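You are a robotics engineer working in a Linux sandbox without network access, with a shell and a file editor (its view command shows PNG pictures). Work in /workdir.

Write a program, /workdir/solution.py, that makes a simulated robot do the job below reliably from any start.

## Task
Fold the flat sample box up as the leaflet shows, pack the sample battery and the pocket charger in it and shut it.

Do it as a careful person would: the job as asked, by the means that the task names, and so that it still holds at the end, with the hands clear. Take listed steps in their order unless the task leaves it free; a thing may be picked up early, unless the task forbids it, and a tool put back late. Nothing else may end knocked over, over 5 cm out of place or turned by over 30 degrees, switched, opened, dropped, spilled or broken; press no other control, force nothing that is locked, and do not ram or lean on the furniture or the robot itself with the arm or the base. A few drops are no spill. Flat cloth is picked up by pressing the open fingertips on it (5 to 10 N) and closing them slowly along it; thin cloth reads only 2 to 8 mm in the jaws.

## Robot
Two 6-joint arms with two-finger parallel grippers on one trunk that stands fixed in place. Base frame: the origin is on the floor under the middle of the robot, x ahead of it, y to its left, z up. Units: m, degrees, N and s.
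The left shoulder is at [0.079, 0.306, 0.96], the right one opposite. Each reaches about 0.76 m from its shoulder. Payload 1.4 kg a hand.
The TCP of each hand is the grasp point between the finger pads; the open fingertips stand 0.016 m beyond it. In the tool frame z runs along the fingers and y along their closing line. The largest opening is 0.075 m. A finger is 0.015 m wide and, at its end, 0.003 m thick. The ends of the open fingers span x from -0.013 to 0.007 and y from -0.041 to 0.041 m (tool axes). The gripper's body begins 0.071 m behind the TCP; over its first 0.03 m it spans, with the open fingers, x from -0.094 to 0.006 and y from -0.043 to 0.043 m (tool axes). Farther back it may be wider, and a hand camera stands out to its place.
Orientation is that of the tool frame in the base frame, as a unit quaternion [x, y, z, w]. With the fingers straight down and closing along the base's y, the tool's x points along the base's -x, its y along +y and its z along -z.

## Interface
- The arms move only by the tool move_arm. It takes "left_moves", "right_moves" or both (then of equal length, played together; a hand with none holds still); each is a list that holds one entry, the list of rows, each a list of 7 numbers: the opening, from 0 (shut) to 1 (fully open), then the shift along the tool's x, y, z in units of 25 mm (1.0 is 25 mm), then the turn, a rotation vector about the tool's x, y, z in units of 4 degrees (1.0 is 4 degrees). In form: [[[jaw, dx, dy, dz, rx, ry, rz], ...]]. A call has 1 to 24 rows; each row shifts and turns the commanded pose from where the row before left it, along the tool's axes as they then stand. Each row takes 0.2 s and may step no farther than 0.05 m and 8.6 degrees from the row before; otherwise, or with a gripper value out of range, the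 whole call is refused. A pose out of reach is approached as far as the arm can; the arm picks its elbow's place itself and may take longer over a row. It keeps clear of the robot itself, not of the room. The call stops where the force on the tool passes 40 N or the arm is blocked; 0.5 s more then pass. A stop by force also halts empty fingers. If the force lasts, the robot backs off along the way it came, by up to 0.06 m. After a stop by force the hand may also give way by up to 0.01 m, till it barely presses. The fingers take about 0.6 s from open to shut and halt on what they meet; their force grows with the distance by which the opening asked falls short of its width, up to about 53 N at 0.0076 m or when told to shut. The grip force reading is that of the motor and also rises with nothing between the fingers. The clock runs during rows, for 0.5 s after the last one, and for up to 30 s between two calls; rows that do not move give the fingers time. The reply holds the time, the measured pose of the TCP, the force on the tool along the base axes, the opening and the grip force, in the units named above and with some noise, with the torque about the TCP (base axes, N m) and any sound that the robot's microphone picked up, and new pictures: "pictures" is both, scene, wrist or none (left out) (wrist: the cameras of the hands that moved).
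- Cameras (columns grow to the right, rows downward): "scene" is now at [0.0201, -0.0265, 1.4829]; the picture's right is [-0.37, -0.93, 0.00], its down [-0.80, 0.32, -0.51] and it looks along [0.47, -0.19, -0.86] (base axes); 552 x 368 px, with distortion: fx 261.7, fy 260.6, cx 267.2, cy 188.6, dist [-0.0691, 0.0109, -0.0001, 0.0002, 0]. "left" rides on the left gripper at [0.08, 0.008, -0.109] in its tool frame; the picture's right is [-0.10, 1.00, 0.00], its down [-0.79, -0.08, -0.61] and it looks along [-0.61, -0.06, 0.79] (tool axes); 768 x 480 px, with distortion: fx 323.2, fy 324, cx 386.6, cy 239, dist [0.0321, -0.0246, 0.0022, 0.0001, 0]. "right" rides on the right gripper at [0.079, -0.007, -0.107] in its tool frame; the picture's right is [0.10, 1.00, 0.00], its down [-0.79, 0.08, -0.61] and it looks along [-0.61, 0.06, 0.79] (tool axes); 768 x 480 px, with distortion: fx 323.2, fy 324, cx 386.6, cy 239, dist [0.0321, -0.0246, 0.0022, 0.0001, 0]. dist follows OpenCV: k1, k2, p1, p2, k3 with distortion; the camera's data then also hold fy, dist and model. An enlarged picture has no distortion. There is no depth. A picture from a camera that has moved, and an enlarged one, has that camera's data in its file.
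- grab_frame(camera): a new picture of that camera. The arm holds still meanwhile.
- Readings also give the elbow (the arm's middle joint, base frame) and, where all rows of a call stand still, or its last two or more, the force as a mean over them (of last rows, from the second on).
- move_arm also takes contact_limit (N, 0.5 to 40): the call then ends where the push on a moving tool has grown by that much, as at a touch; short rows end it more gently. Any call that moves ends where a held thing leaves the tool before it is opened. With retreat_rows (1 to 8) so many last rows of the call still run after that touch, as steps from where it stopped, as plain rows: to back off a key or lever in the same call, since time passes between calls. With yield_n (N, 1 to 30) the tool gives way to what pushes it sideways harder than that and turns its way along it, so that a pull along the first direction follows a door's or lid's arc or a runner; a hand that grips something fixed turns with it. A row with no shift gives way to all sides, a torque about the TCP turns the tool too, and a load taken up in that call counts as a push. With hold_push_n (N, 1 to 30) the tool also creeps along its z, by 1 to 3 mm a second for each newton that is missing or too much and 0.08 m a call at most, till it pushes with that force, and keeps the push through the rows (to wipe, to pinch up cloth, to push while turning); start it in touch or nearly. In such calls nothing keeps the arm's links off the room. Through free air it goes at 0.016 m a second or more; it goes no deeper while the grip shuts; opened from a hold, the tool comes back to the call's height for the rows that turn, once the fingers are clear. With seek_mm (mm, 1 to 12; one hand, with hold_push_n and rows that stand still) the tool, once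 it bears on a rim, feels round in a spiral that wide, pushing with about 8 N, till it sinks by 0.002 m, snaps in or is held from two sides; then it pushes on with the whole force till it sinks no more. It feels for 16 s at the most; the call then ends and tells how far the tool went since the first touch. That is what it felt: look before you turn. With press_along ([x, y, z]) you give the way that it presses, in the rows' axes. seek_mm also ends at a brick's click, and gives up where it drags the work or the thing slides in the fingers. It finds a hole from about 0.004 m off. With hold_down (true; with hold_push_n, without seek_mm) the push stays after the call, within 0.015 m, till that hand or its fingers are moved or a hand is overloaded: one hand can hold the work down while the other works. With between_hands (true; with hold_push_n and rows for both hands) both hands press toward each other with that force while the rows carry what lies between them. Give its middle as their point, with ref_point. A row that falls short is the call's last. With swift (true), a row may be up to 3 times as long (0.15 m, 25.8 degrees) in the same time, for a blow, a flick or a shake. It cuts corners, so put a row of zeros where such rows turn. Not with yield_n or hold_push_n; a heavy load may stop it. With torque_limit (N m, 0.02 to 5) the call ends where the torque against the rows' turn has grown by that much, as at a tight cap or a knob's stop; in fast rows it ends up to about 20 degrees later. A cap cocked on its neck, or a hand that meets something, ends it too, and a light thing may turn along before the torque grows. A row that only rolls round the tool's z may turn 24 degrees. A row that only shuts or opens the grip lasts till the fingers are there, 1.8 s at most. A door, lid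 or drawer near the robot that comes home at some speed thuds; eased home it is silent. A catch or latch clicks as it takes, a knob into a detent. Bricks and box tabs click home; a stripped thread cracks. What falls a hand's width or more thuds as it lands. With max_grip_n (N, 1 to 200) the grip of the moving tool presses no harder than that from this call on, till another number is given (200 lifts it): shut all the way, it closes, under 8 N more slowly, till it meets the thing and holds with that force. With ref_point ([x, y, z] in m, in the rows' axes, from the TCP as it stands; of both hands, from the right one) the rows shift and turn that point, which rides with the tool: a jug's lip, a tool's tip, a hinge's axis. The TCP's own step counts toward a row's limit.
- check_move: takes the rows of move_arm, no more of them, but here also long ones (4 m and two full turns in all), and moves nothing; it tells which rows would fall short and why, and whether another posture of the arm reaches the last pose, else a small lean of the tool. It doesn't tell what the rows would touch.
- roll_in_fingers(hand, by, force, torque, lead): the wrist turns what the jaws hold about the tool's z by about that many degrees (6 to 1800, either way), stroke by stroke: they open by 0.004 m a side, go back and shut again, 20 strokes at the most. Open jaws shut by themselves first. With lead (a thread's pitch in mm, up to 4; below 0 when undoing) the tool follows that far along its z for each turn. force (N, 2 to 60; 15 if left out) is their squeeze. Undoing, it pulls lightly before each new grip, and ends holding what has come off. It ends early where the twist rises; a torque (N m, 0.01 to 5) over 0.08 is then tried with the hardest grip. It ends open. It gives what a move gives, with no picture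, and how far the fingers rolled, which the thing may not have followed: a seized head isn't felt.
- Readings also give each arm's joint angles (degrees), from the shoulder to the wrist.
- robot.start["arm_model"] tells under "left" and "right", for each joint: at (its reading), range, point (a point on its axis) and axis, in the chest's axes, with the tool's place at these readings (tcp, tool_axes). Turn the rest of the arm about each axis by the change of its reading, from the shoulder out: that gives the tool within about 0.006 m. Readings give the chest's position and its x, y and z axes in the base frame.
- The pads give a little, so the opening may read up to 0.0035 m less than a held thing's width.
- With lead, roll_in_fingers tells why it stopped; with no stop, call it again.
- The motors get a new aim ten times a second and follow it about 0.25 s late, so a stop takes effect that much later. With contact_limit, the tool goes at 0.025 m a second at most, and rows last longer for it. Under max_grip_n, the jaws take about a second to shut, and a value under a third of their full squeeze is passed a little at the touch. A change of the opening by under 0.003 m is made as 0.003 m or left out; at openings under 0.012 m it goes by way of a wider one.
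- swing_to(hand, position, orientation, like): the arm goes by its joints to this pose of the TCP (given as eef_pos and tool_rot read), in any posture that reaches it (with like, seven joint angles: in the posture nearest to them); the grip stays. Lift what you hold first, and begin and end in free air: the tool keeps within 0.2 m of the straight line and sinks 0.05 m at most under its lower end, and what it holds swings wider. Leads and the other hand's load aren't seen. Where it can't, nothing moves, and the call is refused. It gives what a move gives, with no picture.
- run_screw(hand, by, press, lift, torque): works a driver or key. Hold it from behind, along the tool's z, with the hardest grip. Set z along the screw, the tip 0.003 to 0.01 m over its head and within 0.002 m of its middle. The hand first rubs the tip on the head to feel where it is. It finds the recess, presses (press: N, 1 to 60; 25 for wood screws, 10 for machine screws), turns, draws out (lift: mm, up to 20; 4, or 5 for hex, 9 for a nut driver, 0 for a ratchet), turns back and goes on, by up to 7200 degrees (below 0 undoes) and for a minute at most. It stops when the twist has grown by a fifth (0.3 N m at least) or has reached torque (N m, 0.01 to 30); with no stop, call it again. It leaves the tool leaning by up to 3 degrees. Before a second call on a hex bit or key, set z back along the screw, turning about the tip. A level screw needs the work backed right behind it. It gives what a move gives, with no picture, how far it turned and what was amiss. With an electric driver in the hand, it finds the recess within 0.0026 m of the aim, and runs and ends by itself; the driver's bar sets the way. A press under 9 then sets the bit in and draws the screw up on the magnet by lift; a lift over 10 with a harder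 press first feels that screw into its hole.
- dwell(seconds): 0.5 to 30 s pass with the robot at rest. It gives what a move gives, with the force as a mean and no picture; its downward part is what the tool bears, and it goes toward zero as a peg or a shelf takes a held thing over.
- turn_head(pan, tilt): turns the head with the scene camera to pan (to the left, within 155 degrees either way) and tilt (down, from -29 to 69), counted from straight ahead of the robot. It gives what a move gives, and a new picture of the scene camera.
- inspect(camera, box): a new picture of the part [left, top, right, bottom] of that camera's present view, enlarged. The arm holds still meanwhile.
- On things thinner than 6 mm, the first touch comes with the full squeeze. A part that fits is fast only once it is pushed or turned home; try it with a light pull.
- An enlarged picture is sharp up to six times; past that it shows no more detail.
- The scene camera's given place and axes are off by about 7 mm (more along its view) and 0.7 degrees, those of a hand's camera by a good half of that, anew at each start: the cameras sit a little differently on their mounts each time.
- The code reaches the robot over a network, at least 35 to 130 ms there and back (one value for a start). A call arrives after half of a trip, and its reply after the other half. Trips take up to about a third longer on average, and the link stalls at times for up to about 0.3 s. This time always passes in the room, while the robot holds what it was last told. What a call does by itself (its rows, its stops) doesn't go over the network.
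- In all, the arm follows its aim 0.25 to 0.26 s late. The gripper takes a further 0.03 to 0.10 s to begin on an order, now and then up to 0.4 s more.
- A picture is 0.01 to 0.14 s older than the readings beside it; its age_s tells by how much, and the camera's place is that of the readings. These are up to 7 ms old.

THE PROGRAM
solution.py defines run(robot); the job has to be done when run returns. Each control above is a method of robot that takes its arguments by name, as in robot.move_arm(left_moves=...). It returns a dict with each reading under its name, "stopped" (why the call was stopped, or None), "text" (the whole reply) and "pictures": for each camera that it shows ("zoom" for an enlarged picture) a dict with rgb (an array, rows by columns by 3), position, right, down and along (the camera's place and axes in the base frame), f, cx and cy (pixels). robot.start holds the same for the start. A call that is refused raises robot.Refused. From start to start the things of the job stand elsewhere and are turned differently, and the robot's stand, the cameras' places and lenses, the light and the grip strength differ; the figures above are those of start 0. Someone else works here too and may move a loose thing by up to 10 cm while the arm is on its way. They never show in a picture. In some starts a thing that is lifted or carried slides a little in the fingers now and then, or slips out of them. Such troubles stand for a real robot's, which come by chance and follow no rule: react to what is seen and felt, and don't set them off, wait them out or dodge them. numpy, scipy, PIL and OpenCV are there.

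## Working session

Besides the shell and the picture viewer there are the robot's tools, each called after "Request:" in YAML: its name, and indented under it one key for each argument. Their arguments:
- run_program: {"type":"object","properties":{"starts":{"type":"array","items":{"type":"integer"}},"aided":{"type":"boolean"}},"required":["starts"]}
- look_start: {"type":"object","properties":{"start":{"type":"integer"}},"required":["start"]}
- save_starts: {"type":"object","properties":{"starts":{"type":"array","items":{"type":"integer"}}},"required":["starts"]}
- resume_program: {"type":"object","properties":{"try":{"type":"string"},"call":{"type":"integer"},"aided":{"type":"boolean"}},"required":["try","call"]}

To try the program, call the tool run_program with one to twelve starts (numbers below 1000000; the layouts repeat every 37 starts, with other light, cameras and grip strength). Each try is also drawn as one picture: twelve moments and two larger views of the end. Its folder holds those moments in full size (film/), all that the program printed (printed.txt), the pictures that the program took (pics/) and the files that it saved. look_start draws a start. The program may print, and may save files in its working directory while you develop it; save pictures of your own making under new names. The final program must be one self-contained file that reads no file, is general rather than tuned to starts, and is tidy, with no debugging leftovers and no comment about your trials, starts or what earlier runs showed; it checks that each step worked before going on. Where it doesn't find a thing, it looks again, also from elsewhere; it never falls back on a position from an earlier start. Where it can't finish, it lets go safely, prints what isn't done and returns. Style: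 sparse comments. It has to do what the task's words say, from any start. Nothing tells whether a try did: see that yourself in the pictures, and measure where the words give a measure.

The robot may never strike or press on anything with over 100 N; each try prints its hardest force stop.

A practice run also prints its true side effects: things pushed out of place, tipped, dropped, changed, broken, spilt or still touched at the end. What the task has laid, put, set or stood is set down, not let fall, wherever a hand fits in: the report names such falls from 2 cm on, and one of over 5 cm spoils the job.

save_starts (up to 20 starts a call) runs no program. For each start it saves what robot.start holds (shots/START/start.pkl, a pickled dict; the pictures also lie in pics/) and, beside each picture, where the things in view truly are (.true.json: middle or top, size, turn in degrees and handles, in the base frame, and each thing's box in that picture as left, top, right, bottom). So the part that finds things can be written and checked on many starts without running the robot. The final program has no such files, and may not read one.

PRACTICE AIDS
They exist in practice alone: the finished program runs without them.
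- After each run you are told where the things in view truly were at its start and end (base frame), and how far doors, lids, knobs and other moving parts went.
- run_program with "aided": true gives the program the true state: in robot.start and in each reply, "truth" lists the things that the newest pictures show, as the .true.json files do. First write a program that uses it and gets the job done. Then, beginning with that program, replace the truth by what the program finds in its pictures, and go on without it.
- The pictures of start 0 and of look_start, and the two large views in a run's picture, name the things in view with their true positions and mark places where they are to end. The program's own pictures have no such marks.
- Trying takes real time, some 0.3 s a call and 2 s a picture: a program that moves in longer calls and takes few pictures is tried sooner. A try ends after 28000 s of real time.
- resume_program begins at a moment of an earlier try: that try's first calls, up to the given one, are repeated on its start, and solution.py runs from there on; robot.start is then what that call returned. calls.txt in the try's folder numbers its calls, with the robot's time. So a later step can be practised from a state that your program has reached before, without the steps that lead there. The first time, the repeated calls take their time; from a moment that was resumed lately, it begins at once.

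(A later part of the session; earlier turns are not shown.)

```bash
cd /workdir; ls; ls dev | head -100; wc -l src/*; cat build; cat dev/hook.py
```

```text
build
dev
mk
pics
runs
shots
solution.py
src
start0
L.py
S.py
S_old.py
aid.py
an1.py
an10.py
an2.py
an3.py
an4.py
an5.py
an6.py
an7.py
an8.py
an9.py
box.py
cal_fit.pkl
core.py
dry.py
dry2.py
e1.py
e10.py
e11.py
e12.py
e13.py
e14.py
e15.py
e16.py
e17.py
e18.py
e19.py
e2.py
e20.py
e21.py
e3.py
e4.py
e5.py
e6.py
e7.py
e8.py
e9.py
ed.py
geo.py
hook.py
lg
lib0.py
lib1.py
lk.py
meet.pkl
meetF.pkl
meetx.pkl
mock.py
o1.py
o10.py
o11.py
o12.py
o13.py
o14.py
o15.py
o2.py
o3.py
o4.py
o5.py
o6.py
o7.py
o8.py
o9.py
off.py
offpic.py
pc
plan.py
rect.py
rh.py
s1.py
sheet.py
sm
sp.py
sp2.py
sp3.py
sp4.py
src_056
src_059
src_065
src_066
src_068
src_073
steps.py
sup.pkl
t1.py
t2.py
t3.py
tl
tr
u1.py
u2.py
u3.py
u4.py
u5.py
u6.py
u7.py
u8.py
  259 src/a_arm.py
  215 src/b_rig.py
  176 src/c_box.py
  300 src/d_sight.py
  256 src/e_cell.py
  438 src/f_folds.py
  390 src/g_job.py
 2034 total
#!/bin/bash
# ./build [hook]: solution.py from src/ (+ a practice hook)
cd /workdir; python3 - "$@" <<'P'
import glob,sys
s='\n\n'.join(open(f).read() for f in sorted(glob.glob('src/*.py')))
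open('dev/S.py','w').write(s)
if len(sys.argv)>1: s+='\n\n'+open('dev/hook.py').read()+'\n'+sys.argv[1].replace('\\n','\n')+'\n'
open('solution.py','w').write(s)
P
import pickle, glob, time, traceback, os
np.set_printoptions(precision=3, suppress=True, linewidth=200)
class Dev:
    spent = collections.Counter(); n = 0; t = 0; truth = {}; states = {}; looks = []; trace = False; stop = None; shots = False; cams = (); out = open('log.txt', 'w')
def log(*a):
    print(f'[{Dev.n} {Dev.t:.0f}s]', *a, file=Dev.out, flush=True)
def true_box(cell):
    t = Dev.truth.get('flat sample box')
    if not t: return None
    m = cell.arms[0].flip[1]; far, near = ('right', 'left') if m > 0 else ('left', 'right')
    ang = {k: np.nan for k in PANELS if k != 'floor'}
    for n, v in Dev.truth.items():
        k = n[16:].replace('lid wing', 'wing').replace('lid flap', 'flap').replace(far, 'far').replace(near, 'near')
        if n.startswith('flat sample box') and k in PANELS and 'now' in v: ang[k] = v['now']
    return Box((t['centre'][0], t['centre'][1] * m, t['yaw'] if m > 0 else wrap(180 - t['yaw'])), ang)
def short(n): return ''.join(w[0] for w in n.split()) if ' ' in n else n
ORDER = [part('side', 1), part('side', -1), part('front ear', 1), part('front ear', -1), *FRONT, part('back ear', 1), part('back ear', -1), *BACK, part('wing', 1), part('wing', -1)]
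SH = dict(zip(ORDER, 'S+ S- FE+ FE- fr top in BE+ BE- bk lid flap W+ W-'.split()))
def tell(cell, est=True):
    t, b = true_box(cell), cell.box
    if t is None: return f'est {b.place} ' + ' '.join(f'{SH[k]}{b[k]:.0f}' for k in ORDER if abs(b[k]) > 1.5)
    d = b.place - t.place; tilt = Dev.truth['flat sample box'].get('tilt')
    return (f'box {t.place[0]:.3f} {t.place[1]:.3f} {t.place[2]:.0f} err({d[0]*1e3:.0f},{d[1]*1e3:.0f},{wrap(d[2]):.1f})' + (f' TILT{tilt}' if tilt else '') + ' '
        + ' '.join(f'{SH[k]}~{b[k]:.0f}' if np.isnan(t[k]) else f'{SH[k]}={t[k]:.0f}' + (f'(est {b[k]:.0f})' if est and abs(b[k] - t[k]) > 4 else '') for k in ORDER if abs(t[k]) > 1.5 or abs(b[k]) * est > 1.5))
def patch(owner, name):
    def deco(f):
        old = owner[name] if isinstance(owner, dict) else getattr(owner, name)
        new = lambda *a, **k: f(old, *a, **k)
        owner.__setitem__(name, new) if isinstance(owner, dict) else setattr(owner, name, new)
    return deco
@patch(Rig, 'call')
def _(old, s, control, **k):
    Dev.n += 1
    t0 = time.time(); r = old(s, control, **k); Dev.spent[control] += time.time() - t0; Dev.t = r.get('t', Dev.t)
    if r.get('pictures') or control == 'start':
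        for t in r.get('truth', []): Dev.truth[t['name']] = t
    if control == 'move_arm':
        for n in [n for n in Dev.truth if n.startswith('flat sample box ')]: del Dev.truth[n]
    if r.get('heard'): log('heard', r['heard'])
    if r.get('stopped'): log('STOPPED', r['stopped'], '|', r['text'][:300].replace('\n', ' '))
    return r
@patch(Rig, 'go')
def _(old, s, ways, **k):
    import sys
    who = sys._getframe(2).f_code.co_name; who = sys._getframe(3).f_code.co_name if who == 'track' else who
    if Dev.trace and who not in ('travel', 'let_go') and (Dev.trace is True or who in Dev.trace):
        n = max(map(len, ways.values())); each = Dev.shots
        for i in range(0, n, each or n):
            old(s, {a: (w + w[-1:] * n)[:n][i:i + (each or n)] for a, w in ways.items()}, **k)
            s.head_picture(*s.around_box())
            for a in Dev.cams: s.call('grab_frame', camera=getattr(s, a).name)
            t = true_box(s) or s.box; txt = ''
            for a, w in ways.items():
                p = w[min(len(w), i + (each or n)) - 1]; tip, R = a.real()
                txt += f" {'L' if a is s.left else 'R'}{((tip + R @ p.at - t.at('floor', 0, 0)) @ t.B * 1e3).round().astype(int)}d{((tip + R @ p.at - p.tip - p.R @ p.at) @ t.B * 1e3).round().astype(int)}F{(a.felt(p.at) @ t.B).round().astype(int)}w{a.width*1e3:.1f}"
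            log('   ', who, min(n, i + (each or n)), txt, '|', tell(s, False))
    else: old(s, ways, **k)
@patch(Cell, 'see')
def _(old, s, *groups):
    t0 = time.time(); before = s.box
    try: old(s, *groups)
    finally: log('see', tell(s), f'{time.time()-t0:.0f}s')
@patch(TopView, 'fit')
def _(old, s, box, loose, groups=()):
    b = old(s, box, loose, groups); a = s.agreement(b, s.card)
    if a < 0.88: log('agreement %.2f' % a)
    t = true_box(Dev.cell)
    pickle.dump(dict(picture=Dev.picture.__dict__, low=s.low, high=s.grid[-1, -1], before=(box.place, box.angles), loose=loose, groups=groups, after=(b.place, b.angles), truth=t and (t.place, t.angles)), open(f'look{Dev.n:04d}.pkl', 'wb'))
    return b
@patch(TopView, '__init__')
def _(old, s, picture, *a):
    Dev.picture = picture; old(s, picture, *a)
@patch(Cell, 'find')
def _(old, s, item):
    old(s, item); t = Dev.truth.get({'battery': 'sample battery', 'charger': 'pocket charger'}[item.name]); m = s.arms[0].flip[1]
    e = t and (item.place - (t['centre'][0], t['centre'][1] * m, (t['yaw'] + 90) * m))
    if t is None or Dev.truth.get('last' + item.name) != t['centre'] or abs(e[:2]).max() > 0.02:
        log('find', item.name, item.place, t and f"err({e[0]*1e3:.0f},{e[1]*1e3:.0f},{wrap(e[2], 180):.0f}) z{t['centre'][2]} tilt{t['tilt']}")
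    if t: Dev.truth['last' + item.name] = t['centre']
@patch(Arm, 'learn')
def _(old, s, tip, R, noise):
    p, S = s.real(); n = s.sightings; old(s, tip, R, noise)
    log('learn', s.name, ((tip - p) * 1e3).round(1), np.degrees(logm(R @ S.T)).round(1), 'mount', (np.median(s.mounts or [ZERO], 0) * 1e3).round(1), len(s.mounts), '' if s.sightings > n else 'REJECTED')
@patch(Hitch, '__init__')
def _(old, s, *a):
    log('HITCH', a, ' < '.join(f'{f.name}:{f.lineno}' for f in traceback.extract_stack()[-3:-10:-1] if f.name not in ('<lambda>', '_')))
@patch(globals(), 'attempt')
def _(old, cell, action):
    Dev.cell = cell
    if cell.table is not None and getattr(action, '__name__', '') == 'act':
        keep = {k: v for k, v in vars(cell).items() if k not in ('robot', 'overview', 'pan')}
        Dev.states[Dev.n] = plain(keep); pickle.dump(Dev.states, open('states.pkl', 'wb'))
        step = next(c.cell_contents for c in action.__closure__ if isinstance(c.cell_contents, Step))
        log('=====', step.name)
        if Dev.stop and Dev.stop(step): raise Finished
    old(cell, action)
class Finished(Exception): pass
def plain(v):
    import io
    class P(pickle.Pickler):
        def persistent_id(s, o): return o.__name__ if isinstance(o, type) and o.__name__ in globals() and globals()[o.__name__] is o else None
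        def reducer_override(s, o):
            if type(o).__name__ in ('Arm', 'Box', 'Item', 'Table'): return object.__new__, (type(o),), dict(vars(o))
            return NotImplemented
    f = io.BytesIO(); P(f).dump(v); return f.getvalue()
def unplain(b):
    import io
    class U(pickle.Unpickler):
        def persistent_load(s, n): return globals()[n]
    return U(io.BytesIO(b)).load()
for _n in ('slide_item', 'move_box', 'nudge', 'carry_in'):
    @patch(globals(), _n)
    def _(old, cell, *a, _n=_n):
        log(_n, *[getattr(x, 'name', x) for x in a]); old(cell, *a)
def revive(robot, number, call):
    cell = Cell.__new__(Cell); cell.robot = robot; cell.pan = cell.overview = None
    vars(cell).update(unplain(pickle.load(open(glob.glob(f'/workdir/runs/{number:03d}_*/states.pkl' if isinstance(number, int) else f'/workdir/runs/{number}/states.pkl')[0], 'rb'))[call]))
    vars(cell).setdefault('pressed', False); Dev.n = call; Dev.cell = cell
    return cell
RESUME = None
real_run = run
def run(robot):
    t0 = time.time()
    try:
        if RESUME:
            cell = revive(robot, *RESUME)
            for i in cell.items: vars(i).setdefault('packed', False)
            if cell.box['far wing'] > 45: globals()['plan'] = lambda c, p=plan: p(c)[5:]
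            print(work(cell))
        else: real_run(robot)
    except Finished: pass
    except Exception: log(traceback.format_exc()); print(traceback.format_exc()[-600:])
    log('END', f'{time.time()-t0:.0f}s real', {k: round(v) for k, v in Dev.spent.items()}); print('END', tell(Dev.cell), Dev.n, 'calls')
```

```bash
cd /workdir; cat src/a_arm.py src/b_rig.py
```

```text
"""Fold the flat sample box, pack the battery and the charger in it, and shut it."""
import collections
import contextlib
import copy
import functools
import itertools

import cv2
import numpy as np
from scipy.ndimage import map_coordinates
from scipy.spatial import cKDTree
from scipy.spatial.transform import Rotation

X, Y, Z = np.eye(3)
ZERO = np.zeros(3)
TABLE = 0.74
HANDS = ('left', 'right')
OPENING = 0.075
PINCH = 0.005  # the share of it that holds card firmly
TIP = 0.016 * Z
BENT = 0.55  # radians; with a straighter elbow the arm does not come to rest
GENTLY = {'step': 0.012, 'turn': 5}
STIFFNESS = np.array([80, 80, 80, 10, 10, 10.0])


def vec(*values):
    return np.array(values, float)


def unit(v):
    return np.asarray(v, float) / np.linalg.norm(v)


def cross(a, b):
    return np.stack([a[..., 1] * b[..., 2] - a[..., 2] * b[..., 1],
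                     a[..., 2] * b[..., 0] - a[..., 0] * b[..., 2],
                     a[..., 0] * b[..., 1] - a[..., 1] * b[..., 0]], -1)


def expm(v):
    return cv2.Rodrigues(np.asarray(v, float))[0]


def logm(R):
    return Rotation.from_matrix(R).as_rotvec()


def rot(axis, degrees):
    return expm(axis * np.radians(degrees))


def sincos(degrees):
    return np.sin(np.radians(degrees)), np.cos(np.radians(degrees))


def wrap(degrees, period=360):
    return (degrees + period / 2) % period - period / 2


def tool(azimuth, tilt=0, roll=0):
    """Fingers down, the hand's camera looking toward azimuth, fingers tilted that way."""
    return rot(Z, azimuth) @ rot(Y, -tilt) @ np.diag([-1.0, 1, -1]) @ rot(Z, roll)


def tool_axes(x, z):
    return np.c_[x, cross(z, x), z]


def climb(score, x, steps, rounds=4):
    """Pattern search for the highest score, with steps that halve from round to round."""
    best = score(x)
    for size in 0.5 ** np.arange(rounds):
        better = True
        while better:
            better = False
            for step in np.vstack([steps, -steps]) * size:
                while (value := score(x + step)) > best:
                    x, best, better = x + step, value, True
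    return x, best


class Hitch(Exception):
    """A step cannot go on as planned."""


class Pose:
    """A place for the fingertips (or the point `at` beside them), and the force they exert."""

    def __init__(self, point, R, jaw=None, force=ZERO, at=ZERO):
        self.tip, self.R, self.jaw, self.force, self.at = point - R @ at, R, jaw, force, at

    def but(self, shift=ZERO, jaw=None, force=ZERO):
        jaw = self.jaw if jaw is None else jaw
        return Pose(self.tip + self.R @ self.at + shift, self.R, jaw, force, self.at)


# The hand and forearm as balls (x, y, z, radius in mm), each set in its own link's frame.
FINGER = np.array([[0, 1, -5, 4], [-5, 3, -15, 6], [2, 4, -28, 5], [-20, 4, -28, 6], [0, 8, -50, 8],
                   [-20, 8, -50, 9], [-40, 8, -52, 7], [-3, 13, -75, 11], [-30, 13, -75, 13],
                   [-57, 13, -75, 13], [-84, 13, -78, 10]]) / 1e3
GUARD = np.array([[-9, 22, -6, 4], [-61, 8, -30, 3]]) / 1e3
PALM = np.array([[x, 23, z, 18] for x in (-74, -44, -14) for z in (-107, -135)]
                + [[-96, 24, -77, 5], [-7, 40, -93, 5], [-75, 48, -93, 4], [-45, 4, -169, 29],
                   [-92, 11, -128, 4], [-26, 18, -147, 10], [30, 0, -140, 9], [50, 8, -135, 8],
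                   [88, 3, -137, 19]]) / 1e3
WRIST = np.array([[4, 30, 12, 30], [14, 41, -13, 16], [1, 11, -3, 29], [-13, 38, -12, 20]]) / 1e3
LINK = np.array([[-17, -3, 2, 49], [-80, 12, -78, 20], [-66, -6, -62, 39], [-11, 15, -9, 35],
                 [19, 0, 6, 47], [-74, 0, -39, 33]]) / 1e3
FOREARM = np.array([[-47, 0, 21, 39], [-104, 0, 25, 38], [-150, 0, 23, 42],
                    [-196, 0, 21, 55]]) / 1e3
UPPER_ARM = np.array([[0, 0, z, r] for z, r in ((110, 34), (145, 36), (180, 44), (220, 60),
                                                (264, 75))]) / 1e3
LOAD = np.array([[x, y, -4, 9] for x in (-35, 0, 35) for y in (-17, 17)]) / 1e3
SOLID = slice(0, -2 * len(GUARD))


def gap(a, b):
    squares = (a[:, None, :3] ** 2).sum(2) + (b[:, :3] ** 2).sum(1) - 2 * a[:, :3] @ b[:, :3].T
    return (np.sqrt(np.maximum(squares, 0)) - a[:, 3:] - b[:, 3]).min()


def trunk_gap(balls):
    dx, dz = balls[:, 0] - 0.166, balls[:, 2] - 0.868
    outside = np.hypot(np.maximum(dx, 0), np.maximum(dz, 0))
    return (outside + np.minimum(np.maximum(dx, dz), 0) - balls[:, 3]).min()


class Arm:
    """Kinematics of one arm, with the learnt difference between its readings and the truth."""
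    JOINTS = [0, 1, 3, 4, 5, 6]

    def __init__(self, start, name):
        model, chest = start['arm_model'][name], np.array(start['chest position'])
        at, axis, point, limits = (np.array(model[k])[self.JOINTS]
                                   for k in ('at', 'axis', 'point', 'range'))
        self.name, self.side, self.flip = name, 1 if name == 'left' else -1, np.ones(3)
        self.at, self.limits = np.radians(at), np.radians(limits + [0.7, -0.7]).T
        self.axis, self.point = np.array([unit(a) for a in axis]), point + chest
        self.tcp = model['tcp'] + chest
        self.R0 = Rotation.from_matrix(np.array(model['tool_axes']).T).as_matrix()
        self.error = np.zeros(9)  # six joint offsets and a shift of the whole arm
        self.doubt = np.diag([.015, .012, .012, .04, .04, .03, .013, .013, .006]) ** 2
        self.mounts, self.sightings = [], 0
        self.read(start)
        self.command, self.aim, self.jaw = (self.p, self.R), self.q, min(1, self.width / OPENING)

    def mirror(self):
        m = self.flip = vec(1, -1, 1)
        self.side, self.axis, self.point = -self.side, -self.axis * m, self.point * m
        (self.tcp, self.R0), (self.p, self.R), self.command = (
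            (p * m, R * np.outer(m, m))
            for p, R in ((self.tcp, self.R0), (self.p, self.R), self.command))

    def read(self, reply):
        m = self.flip
        self.p = reply[self.name + '_eef_pos'] * m
        self.R = Rotation.from_quat(reply[self.name + '_tool_rot']).as_matrix() * np.outer(m, m)
        self.width = reply[self.name + '_grip_width']
        self.joints = np.array(reply[self.name + '_joint angles'])
        self.q = self.ik(self.p, self.R, np.radians(self.joints[self.JOINTS]))[0]

    def fk(self, q):
        R, t, points, axes = np.eye(3), ZERO, np.empty((6, 3)), np.empty((6, 3))
        for k in range(6):
            points[k], axes[k] = R @ self.point[k] + t, R @ self.axis[k]
            R = R @ expm(self.axis[k] * (q[k] - self.at[k]))
            t = points[k] - R @ self.point[k]
        return R @ self.tcp + t, R @ self.R0, points, axes

    def ik(self, p, R, q, offsets=0):
        for _ in range(40):
            tcp, S, points, axes = self.fk(q + offsets)
            miss = np.concatenate([p - tcp, 0.2 * logm(R @ S.T)])
            J = np.vstack([cross(axes, tcp - points).T, 0.2 * axes.T])
            J = J * (np.clip(q + J.T @ miss, *self.limits) != q)
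            damping = 1e-5 + 0.1 * np.linalg.norm(miss)
            step = np.linalg.solve(J.T @ J + damping * np.eye(6), J.T @ miss)
            q = np.clip(q + step, *self.limits)
            if step @ step < 1e-7:
                break
        return q, np.linalg.norm(miss)

    def real(self, q=None):
        p, R = self.fk((self.q if q is None else q) + self.error[:6])[:2]
        return p + R @ TIP + self.error[6:], R

    def lag(self, pose):
        tip, R = self.real()
        return pose.tip - tip + (pose.R - R) @ pose.at

    def solve(self, tip, R, seed=None):
        """The joint readings at which the fingertips truly lie at this pose, and the miss."""
        if seed is None:
            heading = np.arctan2(0.3 - tip[1] * self.side, tip[0] - 0.06)
            seed = np.r_[heading, np.radians([35, 90, 35, 90, 0])]
            roll = logm(self.fk(seed)[1].T @ R)[2] * (self.axis[5] @ self.R0[:, 2])
            seed[5] = np.clip(roll, -1.9, 1.9)
        return self.ik(tip - R @ TIP - self.error[6:], R, seed, self.error[:6])

    def jacobian(self, q, at=ZERO):
        tcp, R, points, axes = self.fk(q + self.error[:6])
        return np.vstack([cross(axes, tcp + R @ (TIP + at) - points).T, axes.T])

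    def loaded(self, q, pose):
        """The command under which the soft joints rest at q and exert the pose's force."""
        return np.clip(q + self.jacobian(q, pose.at)[:3].T @ pose.force / STIFFNESS, *self.limits)

    def slack(self, q, command):
        """Roughly how far the hand is from a joint's end or from a straight elbow."""
        stretch = 0.07 * (min(q[2], command[2]) - BENT)
        return min(0.15 * np.abs(command - self.limits).min(), stretch)

    def felt(self, at=ZERO):
        torque = STIFFNESS * (self.ik(*self.command, self.q)[0] - self.q)
        weight = 1 / vec(1, 1, 1, .12, .12, .12)
        J = self.jacobian(self.q, at)[:3].T
        return np.linalg.lstsq(J * weight[:, None], torque * weight, rcond=None)[0]

    def learn(self, tip, R, noise):
        p, S = self.real()
        H = np.c_[self.jacobian(self.q), np.eye(6)[:, :3]]
        miss = np.r_[tip - p, logm(R @ S.T)]
        spread = H @ self.doubt @ H.T + noise + np.diag([.001] * 3 + [.007] * 3) ** 2
        if miss @ np.linalg.solve(spread, miss) < 60:
            gain = self.doubt @ H.T @ np.linalg.inv(spread)
            self.error, self.doubt = self.error + gain @ miss, self.doubt - gain @ H @ self.doubt
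            self.sightings += 1

    def balls(self, q, jaw, true=True):
        """The arm's body, where it truly is or where the robot believes it to be."""
        p, R, points, axes = self.fk(q + self.error[:6] * true)
        width, load = (self.width, LOAD) if self.laden() else (jaw * OPENING, LOAD[:0])
        tip, half, M = p + R @ TIP, R[:, 1] * width / 2, R * [1, -1, 1]
        forearm = cross(unit(points[3] - points[2]), axes[3])
        wrist, link, fore, upper = (np.c_[cross(y, z), y, z] for y, z in (
            (axes[4], axes[5]), (axes[3], axes[4]), (axes[3], forearm),
            (axes[1], unit(points[2] - points[1]))))
        parts = ((FINGER, tip + half, R), (FINGER, tip - half, M), (PALM, tip, R), (PALM, tip, M),
                 (WRIST, points[4], wrist), (LINK, points[3], link), (FOREARM, points[3], fore),
                 (UPPER_ARM, points[1], upper), (load, tip, R),
                 (GUARD, tip + half, R), (GUARD, tip - half, M))
        centres = np.concatenate([origin + b[:, :3] @ S.T for b, origin, S in parts])
        return np.c_[centres + self.error[6:] * true, np.concatenate([b[:, 3] for b, *_ in parts])]

    def gripping(self):
        return self.jaw <= PINCH and self.width > 0.001

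    def laden(self):
        return self.jaw == 0 and self.width > 0.03

    def body(self, q, jaw, command=None):
        return self.balls(q, jaw), self.balls(q if command is None else command, jaw, False)

    def outline(self):
        """The whole arm as balls, for leaving it out of a picture."""
        joints = self.fk(self.q)[2]
        return np.r_[self.balls(self.q, self.width / OPENING, False)[SOLID],
                     np.c_[np.linspace(joints[1], joints[2], 8), [0.05] * 8],
                     np.c_[np.linspace(joints[2], joints[3], 8), [0.045] * 8]]
def arms_gap(body, other):
    return min(gap(body[0], other[0]) - 0.004, gap(body[1], other[1]) - 0.01)


def room(body, other, obstacles):
    """How far an arm is from the other arm, the trunk and the obstacles."""
    return min(arms_gap(body, other), trunk_gap(body[1]) - 0.01,
               gap(body[0][SOLID], obstacles) + 0.005)


class Rig:
    """Moves the arms through true poses. Left and right swap when the world is mirrored."""

    def __init__(self, robot):
        self.robot, self.clicks = robot, 0
        self.left, self.right = self.arms = [Arm(robot.start, name) for name in HANDS]

    def obstacles(self):
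        return np.zeros((1, 4))

    def other(self, arm):
        return self.right if arm is self.left else self.left

    def call(self, control, **arguments):
        try:
            reply = getattr(self.robot, control)(**arguments)
        except self.robot.Refused as refusal:
            raise Hitch(str(refusal))
        if 'left_eef_pos' in reply:
            for arm in self.arms:
                arm.read(reply)
        self.clicks += str(reply.get('heard')).count('click')
        return reply

    def wait(self, seconds):
        self.call('dwell', seconds=seconds)

    def legs(self, arm, way, q=None):
        jaw = arm.jaw
        for pose in way:
            q, miss = arm.solve(pose.tip, pose.R, q)
            if miss > 0.02:
                raise Hitch('a pose is out of reach')
            jaw = jaw if pose.jaw is None else pose.jaw
            yield q, arm.loaded(q, pose), jaw

    def rows(self, ways, step, turn):
        """The rows of each arm, each with the aim and command that it leaves behind."""
        length = max(map(len, ways.values()))
        legs = [self.legs(arm, way + way[-1:] * (length - len(way)), arm.aim)
                for arm, way in ways.items()]
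        rows, now = {arm: [] for arm in ways}, {arm: arm.command for arm in ways}
        for leg in zip(*legs):
            moves = {}
            for arm, (q, command, jaw) in zip(ways, leg):
                (p, R), (goal, S) = now[arm], arm.fk(command)[:2]
                moves[arm] = q, jaw, goal - p, logm(R.T @ S)
            count = 1 + int(max(max(np.linalg.norm(shift) / step,
                                    np.degrees(np.linalg.norm(spin)) / turn)
                                for _, _, shift, spin in moves.values()))
            for arm, (q, jaw, shift, spin) in moves.items():
                for _ in range(count):
                    p, R = now[arm]
                    row = np.r_[jaw, R.T @ shift * arm.flip / 0.025 / count,
                                np.degrees(spin) * arm.flip * arm.flip[1] / 4 / count]
                    now[arm] = p + shift / count, R @ expm(spin / count)
                    rows[arm].append((row.tolist(), q, now[arm]))
        return rows

    def go(self, ways, step=0.02, turn=8, **options):
        """Plays a list of poses for each arm in ways, pose by pose together."""
        rows = self.rows(ways, step, turn)
        for first in range(0, max(map(len, rows.values())), 24):
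            played = {arm: rows[arm][first:first + 24] for arm in rows}
            moves = {arm.name + '_moves': [[row for row, *_ in played[arm]]] for arm in rows}
            reply = self.call('move_arm', **moves, **options)
            trouble = None
            for arm in rows:
                row, arm.aim, arm.command = played[arm][-1]
                arm.jaw = row[0]
                short = [reply[key] for key in reply if key.startswith(arm.name + ' hand')]
                if short or reply['stopped']:
                    arm.aim, arm.command = arm.q, (arm.p, arm.R)
                    trouble = reply['stopped'] or short[0]
            if trouble:
                raise Hitch(trouble)

    def arrive(self, goals):
        """Leads the commands on till the fingertips have been drawn level with their goals."""
        leads = dict.fromkeys(goals, ZERO)
        for _ in range(4):
            lags = {arm: arm.lag(pose) * [1, 1, 0] for arm, pose in goals.items()}
            if max(map(np.linalg.norm, lags.values())) < 0.002:
                break
            leads = {arm: leads[arm] + lags[arm].clip(-0.012, 0.012) for arm in goals}
            self.go({arm: [pose.but(leads[arm], force=pose.force)] * 2
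                     for arm, pose in goals.items()})

    def track(self, ways, patience=1, ignored=ZERO):
        """Plays the poses one by one, with extra force where the fingers lag; gives that force."""
        extra = dict.fromkeys(ways, ZERO)
        for poses in zip(*ways.values()):
            goals = dict(zip(ways, poses))
            for _ in range(patience):
                self.go({arm: [pose.but(force=pose.force + extra[arm])]
                         for arm, pose in goals.items()}, **GENTLY)
                lags = [lag - (lag @ ignored) * ignored for lag in map(Arm.lag, ways, poses)]
                for arm, lag in zip(ways, lags):
                    extra[arm] = np.clip(extra[arm] + 200 * lag, -5, 5)
                if np.abs(lags).max() < 0.005:
                    break
        return extra

    def expect(self, arm, pose):
        if np.linalg.norm(arm.lag(pose)) > 0.016:
            raise Hitch('the fingers are off their mark')

    def route(self, arm, goal, jaw):
        """A path of the joints to goal, with detours where the direct one is tight."""
        other, obstacles, random = self.other(arm), self.obstacles(), np.random.default_rng(0)
        other = other.body(other.aim, other.jaw)

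        def space(q):
            body = arm.body(q, jaw)
            lowest = (body[0][SOLID, 2] - body[0][SOLID, 3]).min()
            return min(room(body, other, obstacles), lowest - TABLE + 0.005, 0.1 * (q[2] - BENT))

        def shifted(q, shift):
            tip, R = arm.real(q)
            return arm.solve(tip + shift, R, q)[0]

        def astray(q):
            return shifted(q, random.normal(vec(0, 0.04 * arm.side, 0.06), 0.04))

        def detours():
            yield []
            for up in np.outer((0.04, 0.08, 0.12, 0.16), Z):
                for shares in ((0.5,), (0.3, 0.85), (0.15, 0.7), (0, 1)):
                    yield [shifted(arm.aim + u * (goal - arm.aim), up) for u in shares]
            for _ in range(60):
                a, b = astray(arm.aim), astray(goal)
                yield [a, b]
                yield [a, np.clip(random.normal(astray((a + b) / 2), 0.15), *arm.limits), b]

        def points(via, step):
            path = [arm.aim, *via, goal]
            return [a + (b - a) * u for a, b in zip(path, path[1:]) for u in
                    np.linspace(0, 1, int(np.abs(b - a) @ [5, 5, 4, 2.5, 2, 1] / step) + 2)[1:]]

        ends = [(arm.real(q)[0], space(q)) for q in (arm.aim, goal)]
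        best, best_slack = [], -1
        for via in detours():
            slack = 1
            for q in points(via, 0.25)[:-1]:
                tip = arm.real(q)[0]
                wanted = min(there + 0.15 * np.linalg.norm(tip - end) for end, there in ends)
                slack = min(slack, space(q) - min(0.025, wanted - 0.002))
                if slack < best_slack:
                    break
            if slack > best_slack:
                best, best_slack = via, slack
            if slack >= 0:
                break
        return points(best, 0.8)

    def travel(self, goals):
        """Takes one arm after the other through free air to its goal."""
        for arm, pose in goals.items():
            q, miss = arm.solve(pose.tip, pose.R)
            if miss > 0.02:
                raise Hitch('a pose is out of reach')
            jaw = arm.jaw if pose.jaw is None else pose.jaw
            path = self.route(arm, q, max(jaw, arm.jaw))
            self.go({arm: [Pose(*arm.real(q), jaw) for q in path]}, step=0.048, turn=8.5)

    def park(self):
        if any(arm.gripping() for arm in self.arms):
            raise Hitch('something is caught between the fingers')
        for arm in sorted(self.arms, key=lambda arm: -arm.p[2]):
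            rest = vec(0.27, 0.5 * arm.side, 0.96)
            if np.linalg.norm(arm.real()[0] - rest) > 0.05:
                self.travel({arm: Pose(rest, tool(0))})

    def reset_commands(self):
        """Makes the robot's commanded poses the ones that are kept here."""
        for arm in self.arms:
            arm.aim, arm.command = arm.q, arm.fk(arm.q)[:2]
            p, R = arm.command
            orientation = Rotation.from_matrix(R * np.outer(arm.flip, arm.flip)).as_quat()
            self.call('swing_to', hand=arm.name, position=(p * arm.flip).tolist(),
                      orientation=orientation.tolist(), like=arm.joints.tolist())

    def set_down(self, arm):
        tip, R = arm.real()
        for z in np.arange(tip[2], TABLE - 0.015, -0.01):
            self.go({arm: [Pose(vec(*tip[:2], z), R)]})
            if arm.felt()[2] < -5:
                break

    def let_go(self):
        """Sets down and opens what is gripped, and backs low hands off along their fingers."""
        for arm in sorted(self.arms, key=lambda arm: -arm.p[2]):
            if arm.laden():
                with contextlib.suppress(Hitch):
                    self.set_down(arm)
            tip, R = arm.real()
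            if tip[2] < TABLE + 0.2 or arm.gripping():
                jaw = min(1, arm.width / OPENING + 0.25) if arm.width > 0.001 else 0
                here, back = Pose(tip, R, jaw), -0.04 * R[:, 2]
                ways = [[here.but(shift)] for shift in (back, back + 0.03 * Z)
                        if arm.solve(tip + shift, R, arm.q)[0][2] > BENT]
                arm.aim = arm.q
                for way in [[Pose(tip, R), here, here, here]] + ways:
                    with contextlib.suppress(Hitch):
                        self.go({arm: way}, max_grip_n=200)
```

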